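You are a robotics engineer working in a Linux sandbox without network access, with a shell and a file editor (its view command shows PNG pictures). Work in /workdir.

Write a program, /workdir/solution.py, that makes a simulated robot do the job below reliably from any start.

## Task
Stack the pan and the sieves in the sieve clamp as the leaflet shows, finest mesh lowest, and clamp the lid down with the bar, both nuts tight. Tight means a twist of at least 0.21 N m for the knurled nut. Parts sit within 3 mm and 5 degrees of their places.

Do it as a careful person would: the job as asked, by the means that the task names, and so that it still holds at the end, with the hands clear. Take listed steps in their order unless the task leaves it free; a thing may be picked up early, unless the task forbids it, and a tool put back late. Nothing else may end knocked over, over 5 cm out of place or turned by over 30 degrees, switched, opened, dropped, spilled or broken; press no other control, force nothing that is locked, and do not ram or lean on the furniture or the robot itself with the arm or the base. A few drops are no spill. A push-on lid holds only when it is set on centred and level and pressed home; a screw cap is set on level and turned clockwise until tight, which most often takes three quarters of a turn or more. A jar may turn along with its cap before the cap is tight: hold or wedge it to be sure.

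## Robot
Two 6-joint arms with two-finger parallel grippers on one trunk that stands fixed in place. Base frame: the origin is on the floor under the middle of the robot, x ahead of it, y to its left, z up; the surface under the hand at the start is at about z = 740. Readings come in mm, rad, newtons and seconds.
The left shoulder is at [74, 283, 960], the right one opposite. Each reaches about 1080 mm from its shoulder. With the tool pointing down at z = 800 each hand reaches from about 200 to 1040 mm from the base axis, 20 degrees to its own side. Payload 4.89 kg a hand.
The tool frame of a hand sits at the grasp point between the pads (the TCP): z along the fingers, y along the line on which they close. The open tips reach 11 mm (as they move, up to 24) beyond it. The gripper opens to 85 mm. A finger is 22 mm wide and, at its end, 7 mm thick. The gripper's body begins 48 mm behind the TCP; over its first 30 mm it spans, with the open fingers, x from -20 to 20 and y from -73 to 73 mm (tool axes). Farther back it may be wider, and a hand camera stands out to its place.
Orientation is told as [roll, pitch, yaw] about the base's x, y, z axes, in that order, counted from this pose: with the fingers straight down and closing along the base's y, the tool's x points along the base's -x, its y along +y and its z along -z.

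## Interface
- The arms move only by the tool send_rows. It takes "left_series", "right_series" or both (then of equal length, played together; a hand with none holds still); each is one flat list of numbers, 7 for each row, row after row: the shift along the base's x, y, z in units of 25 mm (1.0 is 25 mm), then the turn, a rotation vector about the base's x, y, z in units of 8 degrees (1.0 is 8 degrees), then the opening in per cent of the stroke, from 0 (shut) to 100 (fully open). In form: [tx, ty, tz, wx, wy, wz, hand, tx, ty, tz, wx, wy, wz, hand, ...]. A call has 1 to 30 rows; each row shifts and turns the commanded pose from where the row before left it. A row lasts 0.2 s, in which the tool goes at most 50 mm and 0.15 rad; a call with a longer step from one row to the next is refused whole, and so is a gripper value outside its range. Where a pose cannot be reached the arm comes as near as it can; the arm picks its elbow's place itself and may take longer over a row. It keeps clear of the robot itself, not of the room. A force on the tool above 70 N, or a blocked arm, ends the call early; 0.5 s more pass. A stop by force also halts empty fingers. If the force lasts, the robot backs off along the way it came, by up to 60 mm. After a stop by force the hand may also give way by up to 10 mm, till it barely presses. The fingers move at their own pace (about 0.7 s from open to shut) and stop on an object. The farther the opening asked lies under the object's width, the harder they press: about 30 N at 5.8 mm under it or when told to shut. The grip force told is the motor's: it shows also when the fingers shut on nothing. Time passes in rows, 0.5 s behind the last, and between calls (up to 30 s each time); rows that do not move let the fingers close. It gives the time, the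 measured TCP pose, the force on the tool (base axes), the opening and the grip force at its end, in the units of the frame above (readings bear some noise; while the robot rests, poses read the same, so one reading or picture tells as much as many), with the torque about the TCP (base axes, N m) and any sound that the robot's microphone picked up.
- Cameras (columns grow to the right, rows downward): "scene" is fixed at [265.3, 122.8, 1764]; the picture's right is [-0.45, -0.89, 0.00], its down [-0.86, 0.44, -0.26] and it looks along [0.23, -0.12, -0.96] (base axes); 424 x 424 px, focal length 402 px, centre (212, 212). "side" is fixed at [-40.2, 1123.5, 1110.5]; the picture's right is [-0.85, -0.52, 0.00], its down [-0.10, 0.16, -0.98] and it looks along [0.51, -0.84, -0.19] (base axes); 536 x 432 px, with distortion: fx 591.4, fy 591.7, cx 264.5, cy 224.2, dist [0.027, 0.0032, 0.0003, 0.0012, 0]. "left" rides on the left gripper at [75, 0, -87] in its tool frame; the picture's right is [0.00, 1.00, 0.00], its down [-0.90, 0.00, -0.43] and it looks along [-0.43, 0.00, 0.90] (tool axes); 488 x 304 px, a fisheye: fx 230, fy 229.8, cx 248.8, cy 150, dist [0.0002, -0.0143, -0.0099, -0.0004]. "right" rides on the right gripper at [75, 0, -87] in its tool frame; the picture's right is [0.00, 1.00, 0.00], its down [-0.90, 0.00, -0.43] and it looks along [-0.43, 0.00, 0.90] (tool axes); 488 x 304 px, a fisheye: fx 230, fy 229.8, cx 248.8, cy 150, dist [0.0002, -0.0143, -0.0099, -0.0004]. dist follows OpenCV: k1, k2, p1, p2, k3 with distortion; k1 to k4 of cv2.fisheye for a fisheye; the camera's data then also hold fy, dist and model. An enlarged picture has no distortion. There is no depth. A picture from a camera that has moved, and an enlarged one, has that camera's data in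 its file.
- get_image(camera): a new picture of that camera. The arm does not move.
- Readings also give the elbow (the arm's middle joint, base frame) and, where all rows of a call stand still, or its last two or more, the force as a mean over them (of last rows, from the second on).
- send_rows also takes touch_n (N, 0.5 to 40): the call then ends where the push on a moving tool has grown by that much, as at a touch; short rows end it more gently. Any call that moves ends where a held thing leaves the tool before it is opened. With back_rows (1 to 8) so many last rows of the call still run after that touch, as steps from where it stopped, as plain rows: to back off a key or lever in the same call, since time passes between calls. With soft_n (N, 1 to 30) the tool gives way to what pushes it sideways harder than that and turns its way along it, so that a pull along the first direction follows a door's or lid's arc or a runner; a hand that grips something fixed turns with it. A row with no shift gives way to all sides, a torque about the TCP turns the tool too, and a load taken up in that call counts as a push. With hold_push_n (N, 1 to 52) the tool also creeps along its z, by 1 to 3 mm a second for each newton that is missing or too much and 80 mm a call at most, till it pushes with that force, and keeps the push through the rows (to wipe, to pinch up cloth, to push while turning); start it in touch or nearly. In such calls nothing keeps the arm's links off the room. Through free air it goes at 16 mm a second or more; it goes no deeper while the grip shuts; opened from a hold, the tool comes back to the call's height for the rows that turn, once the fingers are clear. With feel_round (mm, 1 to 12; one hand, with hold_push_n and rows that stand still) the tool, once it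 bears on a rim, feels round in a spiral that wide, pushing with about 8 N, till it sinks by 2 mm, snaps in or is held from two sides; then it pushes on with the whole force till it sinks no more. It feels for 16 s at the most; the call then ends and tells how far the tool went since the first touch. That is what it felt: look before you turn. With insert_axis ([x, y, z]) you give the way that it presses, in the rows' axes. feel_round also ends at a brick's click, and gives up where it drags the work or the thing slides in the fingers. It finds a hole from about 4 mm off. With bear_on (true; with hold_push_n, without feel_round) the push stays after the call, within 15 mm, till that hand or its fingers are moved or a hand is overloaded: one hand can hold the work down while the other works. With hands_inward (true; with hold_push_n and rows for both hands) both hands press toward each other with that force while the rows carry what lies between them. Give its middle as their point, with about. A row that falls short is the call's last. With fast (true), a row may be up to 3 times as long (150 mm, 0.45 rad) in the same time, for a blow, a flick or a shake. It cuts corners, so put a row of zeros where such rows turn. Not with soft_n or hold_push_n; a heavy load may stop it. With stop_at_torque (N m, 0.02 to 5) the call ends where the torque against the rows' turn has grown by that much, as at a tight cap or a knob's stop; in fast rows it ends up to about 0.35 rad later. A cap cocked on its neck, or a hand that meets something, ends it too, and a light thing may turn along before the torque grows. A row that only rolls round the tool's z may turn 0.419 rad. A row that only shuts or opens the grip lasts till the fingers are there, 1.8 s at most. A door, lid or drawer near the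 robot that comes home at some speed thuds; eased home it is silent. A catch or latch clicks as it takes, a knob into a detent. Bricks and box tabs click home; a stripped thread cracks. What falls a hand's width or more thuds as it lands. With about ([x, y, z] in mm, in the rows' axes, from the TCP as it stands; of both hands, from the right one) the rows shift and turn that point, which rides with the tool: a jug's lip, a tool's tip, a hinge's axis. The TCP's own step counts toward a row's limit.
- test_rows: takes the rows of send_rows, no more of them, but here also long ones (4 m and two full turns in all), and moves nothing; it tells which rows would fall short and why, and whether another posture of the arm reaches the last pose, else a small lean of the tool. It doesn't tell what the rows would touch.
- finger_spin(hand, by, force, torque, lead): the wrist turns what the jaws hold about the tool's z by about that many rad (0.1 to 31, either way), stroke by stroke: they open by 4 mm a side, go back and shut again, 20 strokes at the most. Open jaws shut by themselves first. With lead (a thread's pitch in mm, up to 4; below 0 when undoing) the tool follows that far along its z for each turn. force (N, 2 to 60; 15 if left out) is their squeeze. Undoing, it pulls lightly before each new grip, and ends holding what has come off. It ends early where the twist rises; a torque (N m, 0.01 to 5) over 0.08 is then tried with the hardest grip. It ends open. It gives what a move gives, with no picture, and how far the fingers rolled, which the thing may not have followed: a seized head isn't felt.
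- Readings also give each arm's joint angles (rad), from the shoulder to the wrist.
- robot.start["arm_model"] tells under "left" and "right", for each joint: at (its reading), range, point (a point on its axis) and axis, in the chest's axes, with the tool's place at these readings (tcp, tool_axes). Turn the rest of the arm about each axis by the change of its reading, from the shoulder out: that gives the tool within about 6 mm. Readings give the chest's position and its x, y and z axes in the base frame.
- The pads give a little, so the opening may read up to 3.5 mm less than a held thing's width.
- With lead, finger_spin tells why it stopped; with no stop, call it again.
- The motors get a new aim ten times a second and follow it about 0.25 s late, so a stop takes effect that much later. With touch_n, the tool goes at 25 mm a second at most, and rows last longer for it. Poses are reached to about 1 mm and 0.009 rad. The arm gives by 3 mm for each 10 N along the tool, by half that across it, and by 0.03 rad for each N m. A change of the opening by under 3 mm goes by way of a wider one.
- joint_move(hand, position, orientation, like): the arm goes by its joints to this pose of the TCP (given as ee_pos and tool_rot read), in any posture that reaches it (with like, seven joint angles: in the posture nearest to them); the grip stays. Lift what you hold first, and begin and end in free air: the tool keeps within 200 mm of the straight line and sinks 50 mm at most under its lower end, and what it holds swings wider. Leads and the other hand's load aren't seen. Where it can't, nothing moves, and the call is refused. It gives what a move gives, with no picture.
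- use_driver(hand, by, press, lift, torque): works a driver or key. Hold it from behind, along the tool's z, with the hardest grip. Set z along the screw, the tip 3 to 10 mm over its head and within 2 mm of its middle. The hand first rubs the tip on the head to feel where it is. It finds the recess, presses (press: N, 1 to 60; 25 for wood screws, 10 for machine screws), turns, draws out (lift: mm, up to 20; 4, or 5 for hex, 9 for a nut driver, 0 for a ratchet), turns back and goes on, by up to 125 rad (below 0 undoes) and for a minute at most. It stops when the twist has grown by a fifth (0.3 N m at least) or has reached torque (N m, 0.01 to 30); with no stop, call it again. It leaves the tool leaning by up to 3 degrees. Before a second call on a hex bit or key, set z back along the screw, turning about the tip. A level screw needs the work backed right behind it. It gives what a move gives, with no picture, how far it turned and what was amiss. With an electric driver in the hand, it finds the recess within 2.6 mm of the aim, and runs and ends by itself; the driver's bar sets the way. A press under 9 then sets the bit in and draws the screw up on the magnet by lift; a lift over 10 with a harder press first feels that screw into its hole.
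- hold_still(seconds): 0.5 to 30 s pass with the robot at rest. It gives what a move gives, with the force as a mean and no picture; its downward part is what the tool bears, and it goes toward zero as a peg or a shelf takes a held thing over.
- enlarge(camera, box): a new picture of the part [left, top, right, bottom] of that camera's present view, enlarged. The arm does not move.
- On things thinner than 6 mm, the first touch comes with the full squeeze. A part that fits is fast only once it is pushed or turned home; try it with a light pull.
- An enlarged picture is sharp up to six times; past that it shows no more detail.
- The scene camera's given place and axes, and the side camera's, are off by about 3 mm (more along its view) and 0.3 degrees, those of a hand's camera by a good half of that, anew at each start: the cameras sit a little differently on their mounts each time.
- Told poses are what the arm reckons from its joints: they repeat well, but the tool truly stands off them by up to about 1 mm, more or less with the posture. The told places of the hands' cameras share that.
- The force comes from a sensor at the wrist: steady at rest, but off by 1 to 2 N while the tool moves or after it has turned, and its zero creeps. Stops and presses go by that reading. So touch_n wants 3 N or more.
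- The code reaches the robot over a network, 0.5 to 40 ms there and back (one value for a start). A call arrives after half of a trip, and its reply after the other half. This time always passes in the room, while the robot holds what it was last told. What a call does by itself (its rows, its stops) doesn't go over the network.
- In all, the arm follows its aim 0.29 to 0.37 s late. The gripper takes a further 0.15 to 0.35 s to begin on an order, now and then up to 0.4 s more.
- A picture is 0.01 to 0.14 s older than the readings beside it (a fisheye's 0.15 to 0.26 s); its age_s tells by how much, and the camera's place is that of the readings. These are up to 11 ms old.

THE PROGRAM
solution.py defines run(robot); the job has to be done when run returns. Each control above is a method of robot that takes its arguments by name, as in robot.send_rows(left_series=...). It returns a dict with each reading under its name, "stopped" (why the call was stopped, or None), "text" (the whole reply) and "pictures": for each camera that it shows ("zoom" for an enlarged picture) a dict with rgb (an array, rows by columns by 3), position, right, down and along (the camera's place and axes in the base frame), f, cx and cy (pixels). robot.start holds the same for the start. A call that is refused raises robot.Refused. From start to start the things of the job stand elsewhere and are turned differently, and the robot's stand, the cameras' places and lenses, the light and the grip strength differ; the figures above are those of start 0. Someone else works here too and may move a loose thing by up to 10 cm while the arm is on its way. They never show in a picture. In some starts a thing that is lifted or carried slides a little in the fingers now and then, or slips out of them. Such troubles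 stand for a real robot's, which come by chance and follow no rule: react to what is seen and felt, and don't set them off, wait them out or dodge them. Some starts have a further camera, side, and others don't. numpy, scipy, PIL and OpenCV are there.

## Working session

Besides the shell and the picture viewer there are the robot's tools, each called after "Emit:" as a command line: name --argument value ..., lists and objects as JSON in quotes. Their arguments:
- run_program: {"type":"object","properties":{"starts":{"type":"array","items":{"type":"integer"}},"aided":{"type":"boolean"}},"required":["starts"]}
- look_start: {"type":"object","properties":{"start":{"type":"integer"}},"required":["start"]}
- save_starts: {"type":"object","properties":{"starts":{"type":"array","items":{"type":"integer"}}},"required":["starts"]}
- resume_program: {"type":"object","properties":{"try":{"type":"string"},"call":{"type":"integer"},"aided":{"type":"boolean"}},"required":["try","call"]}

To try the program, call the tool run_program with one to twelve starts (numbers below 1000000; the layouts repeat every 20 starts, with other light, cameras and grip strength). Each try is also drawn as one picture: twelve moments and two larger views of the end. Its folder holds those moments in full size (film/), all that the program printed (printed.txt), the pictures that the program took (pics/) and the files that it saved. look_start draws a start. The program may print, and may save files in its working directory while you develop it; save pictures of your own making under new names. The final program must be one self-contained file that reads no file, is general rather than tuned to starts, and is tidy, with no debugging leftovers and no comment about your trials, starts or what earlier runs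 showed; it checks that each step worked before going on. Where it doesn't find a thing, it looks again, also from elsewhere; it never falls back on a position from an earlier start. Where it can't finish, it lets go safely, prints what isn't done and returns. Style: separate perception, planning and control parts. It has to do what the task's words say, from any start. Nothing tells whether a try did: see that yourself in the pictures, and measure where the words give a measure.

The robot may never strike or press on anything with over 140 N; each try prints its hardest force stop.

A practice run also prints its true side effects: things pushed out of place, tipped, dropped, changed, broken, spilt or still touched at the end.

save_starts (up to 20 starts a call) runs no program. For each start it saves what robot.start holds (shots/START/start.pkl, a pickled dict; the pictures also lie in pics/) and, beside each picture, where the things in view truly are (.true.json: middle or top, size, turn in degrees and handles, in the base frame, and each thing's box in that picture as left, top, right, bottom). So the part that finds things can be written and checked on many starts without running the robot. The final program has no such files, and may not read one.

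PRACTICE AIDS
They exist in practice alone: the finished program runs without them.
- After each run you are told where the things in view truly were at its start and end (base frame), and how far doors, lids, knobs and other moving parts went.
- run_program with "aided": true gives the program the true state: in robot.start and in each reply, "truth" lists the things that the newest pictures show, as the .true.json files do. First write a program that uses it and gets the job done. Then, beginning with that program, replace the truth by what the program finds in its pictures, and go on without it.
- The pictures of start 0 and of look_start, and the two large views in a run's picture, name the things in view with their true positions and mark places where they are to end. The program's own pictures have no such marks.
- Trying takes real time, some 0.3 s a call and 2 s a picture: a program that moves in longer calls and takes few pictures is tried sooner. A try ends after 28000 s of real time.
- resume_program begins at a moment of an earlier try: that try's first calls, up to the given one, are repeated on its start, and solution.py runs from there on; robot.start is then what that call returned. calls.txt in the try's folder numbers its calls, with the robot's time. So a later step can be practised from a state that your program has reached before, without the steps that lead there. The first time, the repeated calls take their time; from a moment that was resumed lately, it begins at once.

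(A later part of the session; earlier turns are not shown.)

```bash
cd /workdir && cat src/10_geometry.py src/20_shapes.py
```

```text
import copy
import itertools
from dataclasses import dataclass, field, replace

import cv2
import numpy as np
from scipy.optimize import linear_sum_assignment
from scipy.spatial.transform import Rotation

# ======================================================================================
# Geometry (mm and rad throughout)
# ======================================================================================

UP = np.array([0.0, 0.0, 1.0])
DEG = np.pi / 180


def turn(vector):
    """Rotation matrix (or matrices) of a rotation vector."""
    return Rotation.from_rotvec(vector).as_matrix()


def unit(vector):
    return vector / np.maximum(np.linalg.norm(vector, axis=-1, keepdims=True), 1e-9)


def wrap(angle, period=2 * np.pi):
    return (angle + period / 2) % period - period / 2


def heading(angle):
    return np.array([np.cos(angle), np.sin(angle), 0.0])


def lean_to(axis):
    """The level rotation vector that takes the vertical to this axis."""
    pivot = np.cross(UP, axis)
    if np.linalg.norm(pivot) < 1e-9:
        return np.array([0.0 if axis[2] > 0 else np.pi, 0.0, 0.0])
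    return unit(pivot) * np.arccos(np.clip(axis[2], -1, 1))


@dataclass
class Frame:
    """A rigid pose: the origin p and the axes, which are the columns of R."""
    p: np.ndarray
    R: np.ndarray = field(default_factory=lambda: np.eye(3))

    @staticmethod
    def upright(x, y, z, yaw=0.0):
        return Frame(np.array([x, y, z], float), turn(UP * yaw))

    def __matmul__(self, other):
        return Frame(self.p + self.R @ other.p, self.R @ other.R)

    def inverse(self):
        return Frame(-self.R.T @ self.p, self.R.T)

    def to_world(self, points):
        return self.p + np.asarray(points, float) @ self.R.T

    def to_local(self, points):
        return (np.asarray(points, float) - self.p) @ self.R

    def shifted(self, offset):
        return Frame(self.p + offset, self.R)

    def nudged(self, step):
        """Shifted by step[:3] and turned about its origin by step[3:], in world axes."""
        return Frame(self.p + step[:3], turn(step[3:]) @ self.R)

    def spun(self, angle):
        """Turned about its own z axis."""
        return Frame(self.p, self.R @ turn(UP * angle))

    def raised(self, height):
        """Shifted along its own z axis."""
        return self.shifted(self.axis * height)

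    def levelled(self, limit=np.pi):
        """Set upright, if it leans by less than the limit."""
        return Frame.upright(*self.p, self.yaw) if self.tilt <= limit else self

    def unrolled(self, limit):
        """Rolled about its own x axis until its y axis is level, if that takes less than the limit."""
        roll = np.arctan2(self.R[2, 1], self.R[2, 2])
        return Frame(self.p, self.R @ turn([-roll, 0, 0])) if abs(roll) <= limit else self

    def step_to(self, other):
        """The step by which this frame is nudged onto another."""
        return np.concatenate([other.p - self.p, Rotation.from_matrix(other.R @ self.R.T).as_rotvec()])

    @property
    def axis(self):
        return self.R[:, 2]

    @property
    def tilt(self):
        return np.arccos(np.clip(self.R[2, 2], -1, 1))

    @property
    def yaw(self):
        level = turn(-lean_to(self.axis)) @ self.R
        return np.arctan2(level[1, 0], level[0, 0])


@dataclass
class Solid:
    """An upright cylinder (size: radius) or box (size: half lengths), with bores (x, y, radius)."""
    size: object
    z0: float
    z1: float
    x: float = 0.0
    y: float = 0.0
    bores: tuple = ()

    def distance(self, points):
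        """Signed distance from the solid, its bores filled."""
        d = points - [self.x, self.y, (self.z0 + self.z1) / 2]
        along = np.abs(d[..., 2]) - (self.z1 - self.z0) / 2
        if np.isscalar(self.size):
            q = np.stack([np.hypot(d[..., 0], d[..., 1]) - self.size, along], -1)
        else:
            q = np.concatenate([np.abs(d[..., :2]) - self.size, along[..., None]], -1)
        return np.linalg.norm(np.maximum(q, 0), axis=-1) + np.minimum(q.max(-1), 0)

    def hides(self, points, eye, grow):
        """Which points are hidden from the eye by this solid, grown by that much all round."""
        start = points - [self.x, self.y, 0]
        length = np.linalg.norm(eye - points, axis=1)
        way = (eye - points) / length[:, None]

        def slab(i, low, high):
            rate = np.where(np.abs(way[:, i]) < 1e-9, 1e-9, way[:, i])
            a, b = (low - start[:, i]) / rate, (high - start[:, i]) / rate
            return np.minimum(a, b), np.maximum(a, b)

        def tube(x, y, radius):
            s = start[:, :2] - [x, y]
            a = np.maximum((way[:, :2] ** 2).sum(1), 1e-9)
            b = (s * way[:, :2]).sum(1)
            root = np.sqrt(np.maximum(b * b - a * ((s * s).sum(1) - radius ** 2), 0))
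            return (-b - root) / a, (-b + root) / a

        spans = [(0 * length, length), slab(2, self.z0 - grow, self.z1 + grow)]
        if np.isscalar(self.size):
            spans.append(tube(0, 0, self.size + grow))
        else:
            spans += [slab(i, -half - grow, half + grow) for i, half in enumerate(self.size)]
        low, high = np.max([s[0] for s in spans], 0), np.min([s[1] for s in spans], 0)
        inside = np.maximum(high - low, 0)
        for x, y, radius in self.bores:
            a, b = tube(x, y, radius - grow)
            inside -= np.maximum(np.minimum(high, b) - np.maximum(low, a), 0)
        return inside > 0.05


@dataclass
class Shape:
    """A thing's solids, and the edges by which it is recognised."""
    solids: list
    circles: list = ()     # (x, y, z, radius), level
    lines: list = ()       # (from, to)
    walls: list = ()       # (x, y, z0, z1, radius): upright cylinders, seen by their outlines
    spacing: float = 3.0

    def edges(self, eye):
        """Points on the edges that can be seen from the eye, and the edges' directions there."""
        lines = [np.array(line, float) for line in self.lines]
        for x, y, z0, z1, radius in self.walls:
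            reach = np.hypot(eye[0] - x, eye[1] - y)
            if reach > radius + 1:
                for side in (-1, 1):
                    angle = np.arctan2(eye[1] - y, eye[0] - x) + side * np.arccos(radius / reach)
                    foot = [x, y, 0] + radius * heading(angle)
                    lines.append(np.array([foot + UP * z0, foot + UP * z1]))
        points, ways = [], []
        for a, b in lines:
            n = max(1, int(np.linalg.norm(b - a) / self.spacing))
            points.append(a + np.outer((np.arange(n) + 0.5) / n, b - a))
            ways.append(np.tile(unit(b - a), (n, 1)))
        for x, y, z, radius in self.circles:
            spokes = ring(1.0, 0.0, max(16, int(2 * np.pi * radius / self.spacing)))
            points.append([x, y, z] + radius * spokes)
            ways.append(np.cross(UP, spokes))
        points, ways = np.vstack(points), np.vstack(ways)
        seen = ~self.hides(points, eye, -0.3)
        return points[seen], ways[seen]

    def hides(self, points, eye, grow):
        hidden = np.zeros(len(points), bool)
        for solid in self.solids:
            hidden |= solid.hides(points, eye, grow)
        return hidden


def outline(half_x, half_y, z):
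    """The four sides of a level rectangle."""
    corners = [(half_x, half_y, z), (-half_x, half_y, z), (-half_x, -half_y, z), (half_x, -half_y, z)]
    return list(zip(corners, corners[1:] + corners[:1]))


def ring(radius, z, count):
    """Points evenly spread round a level circle."""
    angles = np.linspace(0, 2 * np.pi, count, endpoint=False)
    return np.stack([radius * np.cos(angles), radius * np.sin(angles), np.full(count, z)], 1)


# ======================================================================================
# The things of the job. A thing's frame lies in the middle of its top face.
# ======================================================================================

TABLE_Z = 740.0
TABLE_HALF = np.array([430.0, 625.0, 0.0])
TRAY_FLOOR, PLATE_HEIGHT = 4.0, 18.0
ROD_X, ROD_HEIGHT = 62.0, 188.0
THREAD_PITCH = 1.25

SIEVE = Shape(
    [Solid(38, -22, 0, bores=((0, 0, 35),)), Solid(34.5, -28, -22)],
    circles=[(0, 0, 0, 38), (0, 0, 0, 35), (0, 0, -22, 38), (0, 0, -28, 34.5)],
    walls=[(0, 0, -22, 0, 38)])
LID = Shape(
    [Solid(38, -3, 0), Solid(34.5, -9, -3), Solid(8, 0, 25)],
    circles=[(0, 0, 0, 38), (0, 0, -3, 38), (0, 0, 25, 8)],
    walls=[(0, 0, 2, 25, 8)])
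BAR_HOLES = ((-ROD_X, 0, 5.25), (0, 0, 10), (ROD_X, 0, 5.25))
BAR = Shape(
    [Solid((76, 15), -12, 0, bores=BAR_HOLES)],
    circles=[(x, y, 0, radius) for x, y, radius in BAR_HOLES],
    lines=outline(76, 15, 0) + outline(76, 15, -12))
NUT = Shape(
    [Solid(15, -11, 0, bores=((0, 0, 4.3),)), Solid(9, -17, -11)],
    circles=[(0, 0, 0, 15), (0, 0, -11, 15), (0, 0, 0, 4.3)],
    walls=[(0, 0, -11, 0, 15)], spacing=1.5)
RODS = [Solid(4, 0, ROD_HEIGHT, x=side * ROD_X) for side in (-1, 1)]
CLAMP = Shape(
    [Solid((85, 58), -14, 0), Solid(40, 0, 5.5, bores=((0, 0, 35),)), *RODS],
    circles=[(0, 0, 5.5, 40), (0, 0, 5.5, 35)],
    lines=outline(85, 58, 0) + outline(85, 58, -14),
    walls=[(side * ROD_X, 0, 10, 168, 4) for side in (-1, 1)], spacing=4)
ROD_TIP = Shape(
    [Solid(3.1, -3, 0), Solid(4, -40, -3)],
    circles=[(0, 0, 0, 3.1), (0, 0, -3, 4)],
    walls=[(0, 0, -13, -3, 4)], spacing=0.7)
TRAY = Shape(
    [Solid((165, 122.5), -11, -7)]
    + [Solid((165, 2), -7, 0, y=side * 120.5) for side in (-1, 1)]
    + [Solid((2, 122.5), -7, 0, x=side * 163) for side in (-1, 1)],
    lines=outline(165, 122.5, 0), spacing=8)
TABLE = Shape([], lines=outline(*TABLE_HALF), spacing=4)

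# The leaflet's frame lies in its sheet, in the middle of the lower edge, with x up the sheet.
LEAFLET_LEAN = turn([0, -60 * DEG, 0])
LEAFLET = Shape(
    [Solid((150, 210), -3, 0, x=150)],
    lines=[((x, -210, 0), (x, 210, 0)) for x in (0, 95, 182, 269, 300)]
    + [((0, y, 0), (300, y, 0)) for y in (-210, 210)]
    + [((95, y, 0), (269, y, 0)) for y in (-121, -40, 40, 121)], spacing=10)
LEAFLET_BULK = Solid((150, 210), -70, 0, x=150)


@dataclass(eq=False)
class Kind:
    """What is alike for things of one shape."""
    shape: Shape
    height: float           # of the frame over the thing's underside
    radius: float           # of a sphere that holds the thing
    patches: np.ndarray     # points on its surface at which its colour is read
    period: float = 0.0     # of its look as it is turned; 0 if it is round
    width: float = 0.0      # between the pads
    opening: float = 0.0    # of the fingers round it
    grip_depths: tuple = ()  # of the fingertips under the frame, the best first
    tilt_noise: float = 0.0  # a measured tilt under this counts as none


SIEVE_KIND = Kind(SIEVE, 28, 46, ring(36.5, 0, 48), width=76, opening=85, grip_depths=(19, 13), tilt_noise=1.5 * DEG)
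LID_KIND = Kind(LID, 9, 44, ring(34, 0, 24), width=16, opening=36, grip_depths=(-4,), tilt_noise=2.5 * DEG)
BAR_KIND = Kind(BAR, 12, 80, np.array([(x, y, 0) for x in (-45, -30, 30, 45) for y in (-7, 0, 7)]),
                period=np.pi, width=30, opening=40, grip_depths=(10, 7), tilt_noise=0.7 * DEG)
NUT_KIND = Kind(NUT, 17, 24, ring(10, 0, 16), width=30, opening=42, grip_depths=(13, 8), tilt_noise=4 * DEG)
CLAMP_KIND = Kind(CLAMP, PLATE_HEIGHT, 110, ring(1, 0, 24) * [78, 52, 0], period=np.pi)
TRAY_KIND = Kind(TRAY, 11, 210, np.array([(x, y, -7) for x in range(-140, 141, 40) for y in (-100, 0, 100)]),
                 period=np.pi)

SIEVES = ("pan", "purple sieve", "blue sieve", "green sieve", "yellow sieve", "orange sieve", "red sieve")
NUTS = ("first nut", "second nut")
TRAYS = ("first tray", "second tray")
PARTS = (*SIEVES, "lid", "bar", *NUTS)
KINDS = {"clamp": CLAMP_KIND, **dict.fromkeys(SIEVES, SIEVE_KIND), "lid": LID_KIND, "bar": BAR_KIND,
         **dict.fromkeys(NUTS, NUT_KIND), **dict.fromkeys(TRAYS, TRAY_KIND)}

# Hue in degrees (None for grey) and log brightness, both against the table.
COLOURS = {"pan": (None, -0.9), "purple sieve": (-65, -0.55), "blue sieve": (-113, -0.55),
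           "green sieve": (171, -0.55), "yellow sieve": (81, -0.3), "orange sieve": (57, -0.45),
           "red sieve": (31, -0.6), "lid": (None, 0.1), "bar": (None, -0.05), "clamp": (-140, -0.65),
           **dict.fromkeys(NUTS, (76, -0.5)), **dict.fromkeys(TRAYS, (None, -0.33))}

# Where the parts sit over the clamp's plate. A nut's seat is on the rod's tip, before it is turned.
NEST_DEPTH, NEST_PLAY = 6.0, 0.4
BAR_TOP = 175.0
NUT_DOWN = BAR_TOP + 17
SEATS = {**{name: Frame.upright(0, 0, 28 + 22 * level) for level, name in enumerate(SIEVES)},
         "lid": Frame.upright(0, 0, BAR_TOP - 12), "bar": Frame.upright(0, 0, BAR_TOP),
         **{name: Frame.upright(side * ROD_X, 0, ROD_HEIGHT + 11.3) for name, side in zip(NUTS, (1, -1))}}
LABEL_SPAN = 52 * DEG   # a sieve has two labels, on its +y and its -y side

# ======================================================================================
# The gripper. Its frame lies at the TCP, with z back along the fingers and the camera at -x.
# ======================================================================================

FULL_OPENING = 85.0
CAMERA_PLACE = np.array([-75.0, 0.0, 87.0])
OPEN_FINGERS = Shape([], spacing=1.0, lines=[
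    [(x, side * y, z) for x, y, z in line] for side in (-1, 1) for line in (
        [(11, 42.6, 25.5), (11, 42.6, -4)], [(5, 42.6, -10.9), (-5, 42.6, -10.9)],
        [(-11, 44, 25.5), (-11, 44, -5)], [(-11, 49.1, 25.5), (-11, 49.1, -3)],
        [(-11, 44.5, 26.55), (-11, 48.6, 26.55)],
        [(-10.25, 14.6, 48.6), (-10.25, 7.86, 48.6)], [(-10.25, 7.86, 48.6), (-10.25, 0, 50.7)])])


def tip_reach(opening):
    """How far the fingertips reach beyond the TCP."""
    return np.interp(opening, [0, 16, 30, 45, 60, 76, 85], [24, 24, 23.2, 21.6, 18.8, 14.5, 11])


def gripper_shape(opening):
    """What of the gripper can hide things from its own camera."""
    tip, solids = -tip_reach(opening), [Solid((12, 16), 48, 60), Solid(37.5, 67, 200)]
    for side in (-1, 1):
        solids += [Solid((11, 3.5), tip, tip + 38, y=side * (opening / 2 + 3.5)),
                   Solid((8, 5), tip + 6, tip + 50, y=side * (opening / 2 + 11)),
                   Solid((20, 25), tip + 44, 93, y=side * (opening / 4 + 30))]
    return Shape(solids)
```

```bash
cd /workdir && cat src/30_fit.py src/40_survey.py
```

```text
# ======================================================================================
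# Perception: fitting shapes to pictures
# ======================================================================================

def sample(image, uv):
    """Image values at sub-pixel places uv (..., 2)."""
    flat = uv.reshape(-1, 2).astype(np.float32)
    grid = np.zeros((-(-len(flat) // 512) * 512, 2), np.float32)
    grid[:len(flat)] = flat
    values = cv2.remap(image, grid.reshape(-1, 512, 2), None, cv2.INTER_LINEAR)
    return values.reshape(len(grid), -1)[:len(flat)].reshape(uv.shape[:-1] + image.shape[2:])


def blur(image, sigma):
    return cv2.GaussianBlur(image, (0, 0), sigma)


def edge_field(tone):
    """The edge direction at each pixel, as a vector at twice its angle whose length tends to one."""
    gx, gy = (cv2.Sobel(tone, cv2.CV_32F, dx, dy) / 8 for dx, dy in ((1, 0), (0, 1)))
    xx, yy, xy = (gx * gx).sum(2), (gy * gy).sum(2), (gx * gy).sum(2)
    energy = xx + yy
    floor = max(8 * np.median(energy[energy > 0]), 0.02 ** 2)
    return np.dstack([xx - yy, 2 * xy]) / (energy + floor)[..., None]


def told_camera(picture):
    axes = np.column_stack([picture[name] for name in ("right", "down", "along")])
    return Frame(np.array(picture["position"], float), Rotation.from_matrix(axes).as_matrix())


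class View:
    """A picture with its camera. `blockers` are the (shape, frame) pairs that may hide things in it."""

    def __init__(self, picture, camera=None, blockers=()):
        self.rgb = picture["rgb"]
        self.camera = camera or told_camera(picture)
        self.focal = np.array([picture["f"], picture.get("fy", picture["f"])])
        self.centre = np.array([picture["cx"], picture["cy"]]) - 0.5
        self.fisheye = picture["dist"] if picture.get("model") == "fisheye" else None
        self.size = np.array(self.rgb.shape[1::-1])
        self.blockers = list(blockers)
        self.smooth = blur(self.rgb.astype(np.float32) + 25, 0.8)
        self.tone = np.log(self.smooth)
        self.field = edge_field(self.tone)

    def within(self, frame):
        """This view in the axes of a frame."""
        view = copy.copy(self)
        view.camera = frame.inverse() @ self.camera
        view.blockers = [(shape, frame.inverse() @ place) for shape, place in self.blockers]
        return view

    def project(self, points):
        local = self.camera.to_local(points)
        flat = local[..., :2] / np.maximum(local[..., 2:], 1e-3)
        if self.fisheye is not None:
            radius = np.maximum(np.linalg.norm(flat, axis=-1, keepdims=True), 1e-9)
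            angle = np.minimum(np.arctan(radius), 1.3)
            flat = flat / radius * angle * np.polyval([*self.fisheye[::-1], 1], angle ** 2)
        return self.centre + self.focal * flat

    def scale(self, point):
        """Pixels to the millimetre at this point."""
        return self.focal[0] / max(self.camera.to_local(point)[2], 1.0)

    def shows(self, points, border=3):
        uv = self.project(points)
        seen = ((uv > border) & (uv < self.size - 1 - border)).all(1)
        for shape, frame in self.blockers:
            seen &= ~shape.hides(frame.to_local(points), frame.to_local(self.camera.p), 1.0)
        return seen

    def edges(self, shape, frame, border=3):
        """The shape's visible edge points in world axes, and the edges' normals in the picture."""
        points, ways = shape.edges(frame.to_local(self.camera.p))
        points, ways = frame.to_world(points), ways @ frame.R.T
        seen = self.shows(points, border)
        points, ways = points[seen], ways[seen]
        along = unit(self.project(points + 0.1 * ways) - self.project(points))
        return points, along[:, ::-1] * [1, -1]


@dataclass
class Fit:
    frame: Frame
    support: float   # the share of the visible edge points at which the pictures have an edge
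    count: int       # how many edge points were visible

    def good(self, support=0.65, count=30):
        return self.support >= support and self.count >= count


def leeway(xy=0.0, z=0.0, tilt=0.0, yaw=0.0):
    """How far a pose may be off: shifts along x, y, z and turns about them."""
    return np.array([xy, xy, z, tilt, tilt, yaw], float)


def edge_scores(shape, frame, views, steps, softness):
    """How well the edges match the pictures for each of many small steps from this frame."""
    total, count = np.zeros(len(steps)), 0
    turns = turn(steps[:, 3:])
    for view in views:
        points, normals = view.edges(shape, frame, -np.abs(steps[:, :3]).max() * view.scale(frame.p))
        stride = max(1, len(points) // 160)
        points, normals = points[::stride], normals[::stride]
        if len(points):
            moved = frame.p + steps[:, None, :3] + (points - frame.p) @ turns.transpose(0, 2, 1)
            soft = blur(view.field, max(0.7, softness * view.scale(frame.p)))
            doubled = np.stack([normals[:, 0] ** 2 - normals[:, 1] ** 2, 2 * normals.prod(1)], 1)
            total += (sample(soft, view.project(moved)) * doubled).sum((1, 2))
            count += len(points)
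    return total / max(count, 1)


def search(shape, frame, views, spread, rng):
    """The best match within the spread about a frame, by random steps that narrow down."""
    lever = np.array([1, 1, 1, *[np.linalg.norm(shape.edges(UP * 500)[0], axis=1).mean()] * 3])
    steps = rng.uniform(-1, 1, (1500 if spread.max() < 30 else 12000, 6)) * spread
    for softness in np.geomspace(max(1.6, spread.max() / 50), 0.3, 6):
        steps[0] = 0
        best = steps[np.argsort(-edge_scores(shape, frame, views, steps, softness))[:20]]
        frame = frame.nudged(best[0])
        jitter = np.minimum(spread / 2, 1.3 * softness / lever)
        steps = (best - best[0])[rng.integers(len(best), size=400)] + rng.normal(size=(400, 6)) * jitter
    return frame


def edge_offsets(view, uv, normals, reach):
    """For each point, how far along its normal the likeliest edge lies (pixels), and how clear it is."""
    offsets = np.arange(-np.ceil(reach) - 2, np.ceil(reach) + 2.1, 0.5)
    line = uv[:, None] + offsets[:, None] * normals[:, None]
    along = (normals[:, ::-1] * [1, -1])[:, None]
    profile = np.mean([sample(view.smooth, line + k * along) for k in (-2, -1, 0, 1, 2)], 0)
    slope = np.linalg.norm((profile[:, 2:] - profile[:, :-2]) / profile.mean(1, keepdims=True), axis=2)
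    before, middle, after = slope[:, :-2], slope[:, 1:-1], slope[:, 2:]
    offsets = offsets[2:-2]
    clear = np.where((middle >= before) & (middle > after), middle / (middle + 0.03), 0)
    rows, best = np.arange(len(uv)), (clear * np.exp(-2 * (offsets / reach) ** 2)).argmax(1)
    a, b, c = before[rows, best], middle[rows, best], after[rows, best]
    fine = np.clip(0.25 * (a - c) / np.minimum(a - 2 * b + c, -1e-9), -0.25, 0.25)
    return offsets[best] + fine, clear[rows, best]


def refine(shape, frame, views, expected, spread):
    """Robust least squares on the distances to the nearest edges, weakly drawn to the expected frame."""
    free = spread > 0
    probes = np.diag([0.1] * 3 + [0.001] * 3)[free]
    support = np.zeros(0)
    for reach in (2.0, 1.5, 1.2, 0.9, 0.7, 0.7, 0.7):
        rates, errors, weights, matches = [], [], [], []
        for view in views:
            points, normals = view.edges(shape, frame)
            if not len(points):
                continue
            uv, scale = view.project(points), view.scale(frame.p)
            pixels = max(reach * scale, 2.5 * reach)
            offset, clear = edge_offsets(view, uv, normals, pixels)
            local = frame.to_local(points)
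            rates.append(np.stack([((view.project(frame.nudged(probe).to_world(local)) - uv) * normals).sum(1)
                                   / probe.sum() for probe in probes], 1))
            errors.append(offset)
            weights.append(clear ** 2 * np.maximum(1 - (offset / pixels) ** 2, 0) ** 2)
            matches.append((np.abs(offset) < max(0.5 * scale, 1.2)) & (clear > 0.3))
        if not rates:
            break
        rates, errors, weights, support = map(np.concatenate, (rates, errors, weights, matches))
        prior = 4 / spread[free] ** 2
        step = np.zeros(6)
        step[free] = np.linalg.solve(rates.T @ (rates * weights[:, None]) + np.diag(prior),
                                     rates.T @ (weights * errors) + prior * frame.step_to(expected)[free])
        frame = frame.nudged(step)
    return Fit(frame, support.mean() if len(support) else 0.0, len(support))


def fit_shape(shape, frame, views, spread, tries=2):
    """Where the shape stands, within about the spread of this frame."""
    rng = np.random.default_rng(0)
    starts = [frame] + [search(shape, frame, views, spread, rng) for _ in range(tries)]
    return max((refine(shape, start, views, frame, spread) for start in starts), key=lambda fit: fit.support)



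# ======================================================================================
# Perception: finding the things on the table
# ======================================================================================

class Plan:
    """The edges that some views show on a level plane, on a grid whose rows run along x."""

    def __init__(self, views, low, high, z, cell=2.0):
        self.cell = cell
        self.points = np.stack(np.broadcast_arrays(
            np.arange(low[0], high[0], cell)[:, None], np.arange(low[1], high[1], cell), z), -1)
        self.field = np.zeros((*self.points.shape[:2], 2), np.float32)
        coarse, cover = self.points[::3, ::3], np.zeros(self.points.shape[:2], np.float32)
        for view in views:
            seen = view.shows(coarse.reshape(-1, 3)).reshape(coarse.shape[:2]).astype(np.uint8)
            seen = cv2.resize(cv2.erode(seen, np.ones((2, 2))), self.field.shape[1::-1]) > 0
            if seen.any():
                box = tuple(slice(index.min(), index.max() + 1) for index in seen.nonzero())
                pixels = cell * view.scale(self.points[seen].mean(0))
                tone = sample(blur(view.tone, 0.3 * pixels), view.project(self.points[box]))
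                self.field[box] += edge_field(tone) * seen[box][..., None]
                cover += seen
        self.field = blur(self.field / np.maximum(cover, 1)[..., None], 0.7)

    def match(self, shape, yaw):
        """For each cell, how well the shape's edges are met with the shape standing there."""
        points, ways = (values @ turn(UP * yaw).T for values in shape.edges(UP * 1e4))
        level = np.abs(ways[:, 2]) < 0.5
        cells, ways = np.round(points[level, :2] / self.cell).astype(int), ways[level]
        half = np.abs(cells).max(0)
        kernel = np.zeros((*(2 * half + 1), 2), np.float32)
        doubled = np.stack([ways[:, 0] ** 2 - ways[:, 1] ** 2, -2 * ways[:, 0] * ways[:, 1]], 1)
        np.add.at(kernel, tuple((cells + half).T), doubled / len(cells))
        return sum(cv2.filter2D(self.field[..., i], -1, kernel[..., i], borderType=cv2.BORDER_CONSTANT)
                   for i in (0, 1))

    def candidates(self, shape, yaws, apart, count):
        """The best matches as (score, frame), no two of them nearer than `apart`."""
        scores = np.array([self.match(shape, yaw) for yaw in yaws])
        best, found = scores.max(0), []
        for _ in range(count):
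            i, j = np.unravel_index(best.argmax(), best.shape)
            found.append((best[i, j], Frame.upright(*self.points[i, j], yaws[scores[:, i, j].argmax()])))
            cv2.circle(best, (int(j), int(i)), int(apart / self.cell), -1, -1)
        return found


def colour_of(kind, frame, views):
    """A thing's log colour against the grey of its surroundings, or None if it is not in view."""
    points, readings = frame.to_world(kind.patches), []
    for view in views:
        seen = points[view.shows(points)]
        if len(seen):
            grey = np.percentile(view.tone[::8, ::8].reshape(-1, 3), 70, axis=0)
            readings.append(sample(view.tone, view.project(seen)) - grey)
    return np.median(np.vstack(readings), 0) if readings else None


def colour_mismatch(name, colour):
    """How unlike this thing's colour a reading is; 0.4 lies between the two nearest sieves."""
    if colour is None:
        return 9.0
    red, green, blue = colour
    chroma = np.array([red - green, (red + green - 2 * blue) / np.sqrt(3), 0])
    chroma = unit(chroma) * np.clip((np.linalg.norm(chroma) - 0.1) / 0.13, 0, 1)
    hue, brightness = COLOURS[name]
    expected = 0 if hue is None else heading(hue * DEG)
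    return np.hypot(np.linalg.norm(chroma - expected), 0.5 * (colour.mean() - brightness))


def has_colour(name, frame, views):
    """Whether what stands there looks like this thing, and like no other of its kind."""
    colour = colour_of(KINDS[name], frame, views)
    best = min(colour_mismatch(other, colour) for other in KINDS if KINDS[other] is KINDS[name])
    return colour_mismatch(name, colour) <= min(best, 0.45)


def find_table(views):
    return Plan(views, (100, -1100), (1400, 1100), TABLE_Z, 4.0).candidates(TABLE, [0], 30, 1)[0][1]


def find_leaflet(view, table):
    back = table @ Frame(np.array([205.0, 0, 2]), LEAFLET_LEAN)
    fit = fit_shape(LEAFLET, back, [view], np.array([90, 330, 1, 0, 0, 0.14]))
    return fit.frame if fit.good(0.7, 100) else None


def find_things(names, views, table, taken):
    """The frames of those of the named things that the views show, away from the taken places."""
    found = {}
    for kind in dict.fromkeys(KINDS[name] for name in names):
        wanted = [name for name in names if KINDS[name] is kind]
        ground = TABLE_Z + (TRAY_FLOOR / 2 if wanted[0] in PARTS else 0)
        plan = Plan(views, table.p - TABLE_HALF, table.p + TABLE_HALF, ground + kind.height)
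        yaws = np.arange(0, kind.period, 4.5 / kind.radius) if kind.period else [0.0]
        places = [] if kind is TRAY_KIND else [*taken, *(frame.p for frame in found.values())]
        spread = leeway(xy=12, yaw=0.05 * bool(kind.period))
        fits = [fit_shape(kind.shape, frame, views, spread, tries=1)
                for score, frame in plan.candidates(kind.shape, yaws, min(kind.radius, 60), len(wanted) + 9)
                if score > 0.45 and all(np.hypot(*(frame.p - p)[:2]) > min(0.6 * kind.radius, 30) for p in places)]
        fits = [fit for fit in fits if fit.good(0.55, 20)]
        colours = [colour_of(kind, fit.frame, views) for fit in fits]
        mismatch = np.array([[colour_mismatch(name, colour) for colour in colours] for name in wanted])
        cost = np.where(mismatch < 0.35, mismatch - [fit.support for fit in fits], 9)
        found.update({wanted[i]: fits[j].frame for i, j in zip(*linear_sum_assignment(cost)) if cost[i, j] < 9})
    return found


def turned_to_labels(frame, view):
    """A sieve's frame turned so that its white labels lie on its y axis; unchanged if its wall is hidden."""
    spokes = ring(1.0, 0.0, 360)
    wall = frame.to_world([38.2 * spokes - UP * depth for depth in (2, 6, 7.5, 10, 12.5, 15, 16, 19.5)])
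    facing = (spokes * unit(frame.to_local(view.camera.p) * [1, 1, 0] - 38 * spokes)).sum(1)
    weight = np.clip(facing - 0.2, 0, 0.5) * view.shows(wall[0]) * view.shows(wall[-1])
    if weight.sum() < 15:
        return frame
    whiteness = sample(view.tone, view.project(wall)).min(2)
    contrast = np.sort(whiteness[1:-1], 0)[-2] - whiteness[[0, -1]].min(0)
    angles, yaws = np.arange(360) * DEG, np.arange(-90, 90) * DEG
    labelled = np.abs(wrap(angles - yaws[:, None] - np.pi / 2, np.pi)) < LABEL_SPAN / 2
    score = labelled @ (weight * np.clip((contrast - 0.25) / 0.1, -1, 1))
    return frame.spun(yaws[np.argmax(score - np.abs(yaws))])
```

```bash
cd /workdir && cat src/50_planning.py
```

```text
# ======================================================================================
# Planning
# ======================================================================================

class Bench:
    """What is known of the table, which stands in a corner of the room, and of the things on it."""

    def __init__(self, table):
        self.table = table
        self.leaflet = None
        self.frames = {}    # the loose things whose places are known
        self.surveyed = {}  # those known only from the scene camera, as it saw them
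        self.stacked = []   # the parts that are in the clamp

    def note(self, name, frame):
        """Enter a place measured from near by. It also tells how far the scene camera is off there."""
        if name in self.surveyed:
            error = (frame.p - self.surveyed.pop(name).p) * [1, 1, 0]
            self.frames.update({other: seen.shifted(error) for other, seen in self.surveyed.items()})
        self.frames[name] = frame

    def seat(self, name):
        return self.frames["clamp"] @ SEATS[name]

    def rod_tip(self, point):
        """The frame at the tip of the rod that is nearer to this point."""
        side = np.sign(self.frames["clamp"].to_local(point)[0]) or 1
        return self.frames["clamp"] @ Frame.upright(side * ROD_X, 0, ROD_HEIGHT)

    def loaded_clamp(self):
        """The clamp's shape with what is in it."""
        load = [replace(solid, z0=solid.z0 + SEATS[name].p[2], z1=solid.z1 + SEATS[name].p[2],
                        x=SEATS[name].p[0]) for name in self.stacked for solid in KINDS[name].shape.solids]
        return replace(CLAMP, solids=CLAMP.solids + load)

    def shape(self, name):
        return self.loaded_clamp() if name == "clamp" else KINDS[name].shape

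    def blockers(self, but):
        """The tall things that may hide others in a picture."""
        tall = [(LEAFLET, self.leaflet)] if self.leaflet else []
        if "clamp" in self.frames and but != "clamp":
            tall.append((self.loaded_clamp(), self.frames["clamp"]))
        return tall

    def obstacles(self, but=()):
        """(solid, frame, weight): a distance from the solid counts that many times."""
        far, side, _ = TABLE_HALF
        found = [(Solid((far, side), -40, 0), self.table, 8),
                 (Solid((500, 3000), -740, 2000, x=far + 490), self.table, 1),
                 (Solid((3000, 500), -740, 2000, y=-side - 497), self.table, 1)]
        if self.leaflet:
            found.append((LEAFLET_BULK, self.leaflet, 0.7))
        else:
            found.append((Solid((120, side), 0, 270, x=far - 120), self.table, 1))
        if "clamp" not in self.frames:
            found.append((Solid((far - 110, side), 0, 215, x=110), self.table, 1))
        for name, frame in self.frames.items():
            if name in TRAYS:
                floor, *rims = TRAY.solids
                found += [(floor, frame, 8)] + [(rim, frame, 1) for rim in rims]
            elif name not in but:
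                found += [(solid, frame, 1) for solid in self.shape(name).solids]
        return found

    def travel_obstacles(self):
        """The obstacles, and the layer over the table in which a loose thing may lie unnoticed."""
        return self.obstacles() + [(Solid(TABLE_HALF[:2], 0, 36), self.table, 2)]

    def free_spots(self, kind):
        """Points of the bare table with room for a thing of this kind and the fingers round it."""
        room = kind.radius + 45
        axes = (np.arange(-half + room, half - room, 30) for half in TABLE_HALF[:2])
        spots = self.table.to_world([(x, y, 0) for x, y in itertools.product(*axes)])
        gaps = [solid.distance(frame.to_local(spots)) for solid, frame, _ in self.obstacles()[1:]]
        return spots[np.min(gaps, 0) > room]


def gripper_balls(opening):
    """Balls (x, y, z, radius) that fill the gripper, in its own frame."""
    tip, pad = -tip_reach(opening), opening / 2
    balls = [(0, 0, 85, 38), (0, 0, 125, 40), (0, 0, 165, 40), (0, 0, 205, 42),
             (-81, 0, 100, 22), (-52, 0, 110, 18), (38, 0, 100, 22)]
    for side in (-1, 1):
        balls += [(x, side * (pad + 3.5), tip + z, 3.5) for x, z in ((-7.5, 6), (0, 3.5), (7.5, 6))]
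        balls += [(x, side * (pad + 6.5), tip + z, 7) for x in (-4.5, 4.5) for z in (13, 24, 35)]
        balls += [(0, side * (pad + 16), tip + 52, 15), (0, side * 60, 58, 16), (0, side * 55, 82, 18)]
        balls += [(x, side * (pad / 2 + 10), tip + 62, 13) for x in (-8, 8)]
    return np.array(balls, float)


def load_balls(kind, hold):
    """Balls that stand for a held thing."""
    points = hold.to_world(kind.shape.edges(-UP * 1e4)[0][::4])
    return np.column_stack([points, np.full(len(points), 5.0)])


class Arm:
    """The kinematics of one arm, with its elbow up."""
    STRETCH_MARGIN, FOLD_LIMIT, ROLL_LIMIT = 8.0, 2.75, 2.95

    def __init__(self, model, chest):
        base, shoulder, _, elbow, first, second, _ = chest.to_world(model["point"])
        to_tcp, across = chest.to_world(model["tcp"]) - second, chest.R @ model["axis"][1]
        self.base = base
        self.shoulder_offset, self.forearm_offset, self.tool_offset = ([shoulder, first, second] - base) @ across
        self.upper = np.linalg.norm(np.cross(elbow - shoulder, across))
        self.fore = np.linalg.norm(np.cross(first - elbow, across))
        self.wrist = abs(to_tcp @ chest.R @ model["axis"][5])
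        self.tool = np.sqrt(to_tcp @ to_tcp - self.wrist ** 2)

    def azimuth(self, wrists):
        d = wrists - self.base
        reach = np.maximum(np.hypot(d[..., 0], d[..., 1]), abs(self.tool_offset))
        return np.arctan2(d[..., 1], d[..., 0]) - np.arcsin(self.tool_offset / reach)

    def unwound_yaw(self, pose):
        """The pose's yaw, in the turn in which the wrist's roll can take it."""
        azimuth = self.azimuth(pose.raised(self.tool).p)
        return azimuth + wrap(pose.yaw - azimuth)

    def posture(self, p, R):
        """For each of many poses, whether it can be reached, and balls that fill the arm there."""
        wrist = p + self.tool * R[:, :, 2]
        azimuth = self.azimuth(wrist)
        radial = np.stack([np.cos(azimuth), np.sin(azimuth), 0 * azimuth], 1)
        across = np.cross(UP, radial)
        outward = unit(np.cross(across, R[:, :, 2]))
        second = wrist - self.wrist * outward
        first = second + (self.forearm_offset - self.tool_offset) * across
        out, up = ((first - self.base) * radial).sum(1), first[:, 2] - self.base[2]
        span = np.hypot(out, up)
        fold = np.arccos(np.clip((span ** 2 - self.upper ** 2 - self.fore ** 2) / (2 * self.upper * self.fore), -1, 1))
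        lift = np.arctan2(up, out) + np.arctan2(self.fore * np.sin(fold), self.upper + self.fore * np.cos(fold))
        link = self.upper * (np.cos(lift)[:, None] * radial + np.sin(lift)[:, None] * UP)
        elbow = self.base + link + self.forearm_offset * across
        roll = np.arctan2((R[:, :, 1] * outward).sum(1), (R[:, :, 0] * outward).sum(1))
        reachable = ((span < self.upper + self.fore - self.STRETCH_MARGIN) & (fold < self.FOLD_LIMIT)
                     & (np.abs(roll) < self.ROLL_LIMIT) & (out > 40))
        outboard = -np.sign(self.tool_offset) * across
        balls = [(elbow + (first - elbow) * share, 45) for share in np.linspace(0.15, 0.9, 6)]
        balls += [(elbow + 5 * outboard, 62), (first + 10 * outboard, 45), ((first + second) / 2, 45),
                  (second - 15 * outward, 48), (second + 45 * outward, 45), (wrist + 12 * R[:, :, 2], 48)]
        return reachable, np.stack([np.column_stack([c, np.full(len(p), r)]) for c, r in balls], 1)

    def sweep(self, start, goal, stride=15.0, swing=0.15):
        """Positions and orientations along the way from one pose to another, both included."""
        a, b = (np.array([*pose.p, *lean_to(pose.axis)[:2], self.unwound_yaw(pose)]) for pose in (start, goal))
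        count = int(max(np.linalg.norm((b - a)[:3]) / stride, np.linalg.norm((b - a)[3:]) / swing)) + 2
        way = np.linspace(a, b, count)
        return way[:, :3], turn(way[:, 3:] * [1, 1, 0]) @ turn(way[:, 3:] * UP)


class Planner:
    """Judges poses and ways for one arm, with the gripper and its load given as balls."""
    AMPLE = 30.0

    def __init__(self, arm, body, obstacles):
        self.arm, self.body, self.obstacles = arm, body, obstacles

    def clearances(self, p, R):
        """The room round the arm at each pose, up to what is ample; far below zero out of reach."""
        reachable, arm = self.arm.posture(p, R)
        if not reachable.all():
            return np.where(reachable, 0.0, -1e3)
        centres = np.concatenate([p[:, None] + self.body[:, :3] @ R.transpose(0, 2, 1), arm[..., :3]], 1)
        radii = np.concatenate([self.body[:, 3], arm[0, :, 3]])
        middles = centres.mean(0)
        extents = np.linalg.norm(centres - middles, axis=2).max(0) + radii
        room = np.full(len(p), self.AMPLE)
        for solid, frame, weight in self.obstacles:
            near = (solid.distance(frame.to_local(middles)) - extents) * weight < self.AMPLE
            if near.any():
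                gaps = solid.distance(frame.to_local(centres[:, near])) - radii[near]
                room = np.minimum(room, weight * gaps.min(1))
        return room

    def clearance(self, start, goal=None):
        """The least room at a pose, or on the straight way between two."""
        return self.clearances(*self.arm.sweep(start, goal or start)).min()

    def detours(self, pose):
        """Poses over this one, and drawn in toward the arm's base, by which it may be left or reached."""
        inward = unit((self.arm.base - pose.p) * [1, 1, 0])
        heights = [pose.p[2]] + [z for z in TABLE_Z + np.array([120, 190, 265, 320]) if z > pose.p[2] + 20]
        poses = [pose.shifted(UP * (z - pose.p[2]) + inward * pull) for z in heights for pull in (0, 90, 220)]
        return poses + [Frame.upright(*(pose.p + inward * 150), pose.yaw)] * bool(pose.tilt > 0.1)

    def route(self, start, goal):
        """The corners of a short and roomy way from start to goal, or None."""
        least = min(4.0, self.clearance(start) - 1, self.clearance(goal) - 1)
        if self.clearance(goal) < 0:
            return None

        def cost(a, b):
            room = self.clearances(*self.arm.sweep(a, b))
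            if room.min() < max(least, -100):
                return np.inf
            return np.linalg.norm(b.p - a.p) + 0.5 * ((self.AMPLE - room[1:]) ** 2).sum() * (a is not b)

        exits = [(cost(start, via) if i else 0, via) for i, via in enumerate(self.detours(start))]
        entries = [(cost(via, goal) if i else 0, via) for i, via in enumerate(self.detours(goal))]
        pairs = [(out + into, np.linalg.norm(b.p - a.p), a, b) for out, a in exits for into, b in entries]
        best, corners = np.inf, None
        for ends, distance, a, b in sorted(pairs, key=lambda pair: pair[0] + pair[1]):
            if ends + distance >= best:
                break
            total = ends + cost(a, b)
            if total < best:
                best, corners = total, [a, b, goal]
        return corners


APPROACH = 45.0       # the straight way in to a grasp or down to the table
DRAG_OVERLAP = 10.0   # by which the fingers are narrower than a part that they press on


def grasp_holds(kind, lean=0.0, depth=None):
    """The frames that a thing may have in the hand, the hand leaning about the pads' line."""
    depth = (depth or kind.grip_depths[0]) - 6 * abs(np.sin(lean))
    grasp = Frame(-UP * depth, turn([0, lean, 0])).raised(tip_reach(kind.width))
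    yaws = (0, np.pi) if kind.period else np.arange(36) * 10 * DEG
    return [grasp.inverse().spun(yaw) for yaw in yaws]


def entry_over(bench, name, pose):
    """The pose over a placing pose at which the part clears the rods."""
    gap = 35 if name in NUTS else 14
    return pose.shifted(UP * (ROD_HEIGHT + gap + KINDS[name].height - SEATS[name].p[2]))


def best_placing(bench, arm, name, hold):
    """(clearance, pose) of the hand that puts a part, held like this, on its seat; None if it can't."""
    kind = KINDS[name]
    if hold.tilt > (kind.tilt_noise if name in NUTS else 16 * DEG):
        return None
    body = np.vstack([gripper_balls(kind.width), gripper_balls(kind.opening)])
    obstacles = bench.obstacles(but=[name, "clamp"])
    if kind is SIEVE_KIND:
        obstacles += [(solid, bench.frames["clamp"], 1) for solid in RODS]
    planner = Planner(arm, body, obstacles)
    options = []
    for yaw in (0, np.pi) if kind in (SIEVE_KIND, BAR_KIND) else np.arange(8) * np.pi / 4:
        pose = bench.seat(name).spun(yaw) @ hold.inverse()
        room = planner.clearance(entry_over(bench, name, pose), pose)
        twist = abs(arm.unwound_yaw(pose) - arm.azimuth(pose.p))
        if room > 6:
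            options.append((room - twist, pose))
    return max(options, key=lambda option: option[0], default=None)


def best_grasp(bench, arm, name, avoid=()):
    """(merit, hold) of the arm's best grasp of a loose part, or None.

    A grasp from which the part can go straight to its seat is worth more than any other.
    Grasps within 25 degrees of the poses to avoid are passed over.
    """
    kind, frame = KINDS[name], bench.frames[name]
    obstacles = bench.obstacles(but=[name])
    opened, shut = (Planner(arm, gripper_balls(opening), obstacles) for opening in (kind.opening, kind.width))
    for lean in np.array([0, 10, 20, 30]) * DEG:
        options = []
        for hold, shallow in ((hold, depth != kind.grip_depths[0]) for depth in kind.grip_depths
                              for way in {lean, -lean} for hold in grasp_holds(kind, way, depth)):
            pose = frame @ hold.inverse()
            if any(abs(wrap(pose.yaw - other.yaw, np.pi)) < 25 * DEG for other in avoid):
                continue
            room = opened.clearance(pose.raised(APPROACH), pose)
            if room > 1 and shut.clearance(pose, pose.shifted(UP * APPROACH)) > 0:
                twist = abs(arm.unwound_yaw(pose) - arm.azimuth(pose.p))
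                hides_labels = kind is SIEVE_KIND and abs(wrap(hold.yaw, np.pi)) < 25 * DEG
                merit = 3 * min(room, 12) - twist - 20 * hides_labels - 15 * shallow
                placing = best_placing(bench, arm, name, hold) if room > 2.5 else None
                options.append((merit + (50 + min(placing[0], 20) if placing else 0), hold))
        if options:
            merit, hold = max(options, key=lambda option: option[0])
            return merit - 100 * lean, hold
    return None


def best_drag(bench, arm, name, arms):
    """(pose, shift) by which the fingertips, pressed on a part, slide it to where it can be grasped."""
    kind, frame = KINDS[name], bench.frames[name]
    obstacles, opening = bench.obstacles(but=[name]), kind.width - DRAG_OVERLAP
    planner = Planner(arm, gripper_balls(opening), obstacles)
    top = frame.raised(max(solid.z1 for solid in kind.shape.solids) + tip_reach(opening))
    poses = [top.spun(hold.yaw).levelled() for hold in grasp_holds(kind)]
    flanks = load_balls(kind, frame.raised(3))[:, :3]

    def gap(shift):
        return min(weight * solid.distance(place.to_local(flanks + shift)).min() for solid, place, weight in obstacles)

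    trial, least = copy.copy(bench), min(gap(0) - 0.5, 3)
    for distance in (20, 35, 55, 80):
        options = []
        for shift in ring(distance, 0, 16):
            if all(gap(share * shift) > least for share in np.linspace(0, 1, distance // 3)):
                trial.frames = {**bench.frames, name: frame.shifted(shift)}
                grasps = [grasp[0] for other in arms if (grasp := best_grasp(trial, other, name))]
                room, pose = max(((min(planner.clearance(pose.raised(APPROACH), pose),
                                       planner.clearance(pose, pose.shifted(shift))), pose) for pose in poses),
                                 key=lambda option: option[0])
                if max(grasps, default=0) > 20 and room > 1:
                    options.append((max(grasps), pose, shift))
        if options:
            return max(options, key=lambda option: option[0])[1:]
    return None


def viewpoint(bench, arm, point):
    """A roomy pose from which the hand's camera looks obliquely at this point, or None."""
    planner = Planner(arm, gripper_balls(FULL_OPENING), bench.obstacles())
    options = []
    for height, back, twist in itertools.product((100, 170, 240), (70, 130), np.arange(-3, 4) * 0.7):
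        yaw = arm.azimuth(point) + twist
        pose = Frame.upright(*(point + UP * height - back * heading(yaw)), yaw)
        eye = pose.to_world(CAMERA_PLACE)
        hidden = sum(shape.hides(frame.to_local(point + ring(40, 0, 12)), frame.to_local(eye), 0).mean()
                     for shape, frame in bench.blockers(but=None))
        room = planner.clearance(pose)
        if room > 8 and back < height + 20:
            options.append((room - 0.1 * (height + back) - 2 * abs(twist) - 100 * hidden, pose))
    return max(options, key=lambda option: option[0], default=(0, None))[1]


def resting_pose(bench, arm, name, hold, arms):
    """The pose in which the hand sets a held part on the bare table, where it can be taken up well."""
    kind = KINDS[name]
    obstacles = bench.obstacles(but=[name])
    planner = Planner(arm, gripper_balls(kind.opening), obstacles)
    spots = bench.free_spots(kind)
    handy = bench.frames["clamp"].p - [180, 0, 0] if "clamp" in bench.frames else bench.table.p
    for spot in sorted(spots, key=lambda spot: np.linalg.norm(spot - handy)):
        upright = Frame.upright(*(spot + UP * 120))
        if all(Planner(other, gripper_balls(FULL_OPENING), obstacles).clearance(upright) > 20 for other in arms):
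            for twist in (0, 0.8, -0.8, 1.6, -1.6):
                yaw = arm.azimuth(spot) + twist + hold.yaw
                pose = Frame.upright(*(spot + UP * kind.height), yaw) @ hold.inverse()
                if planner.clearance(pose.shifted(UP * APPROACH), pose) > 3:
                    return pose
    return None
```

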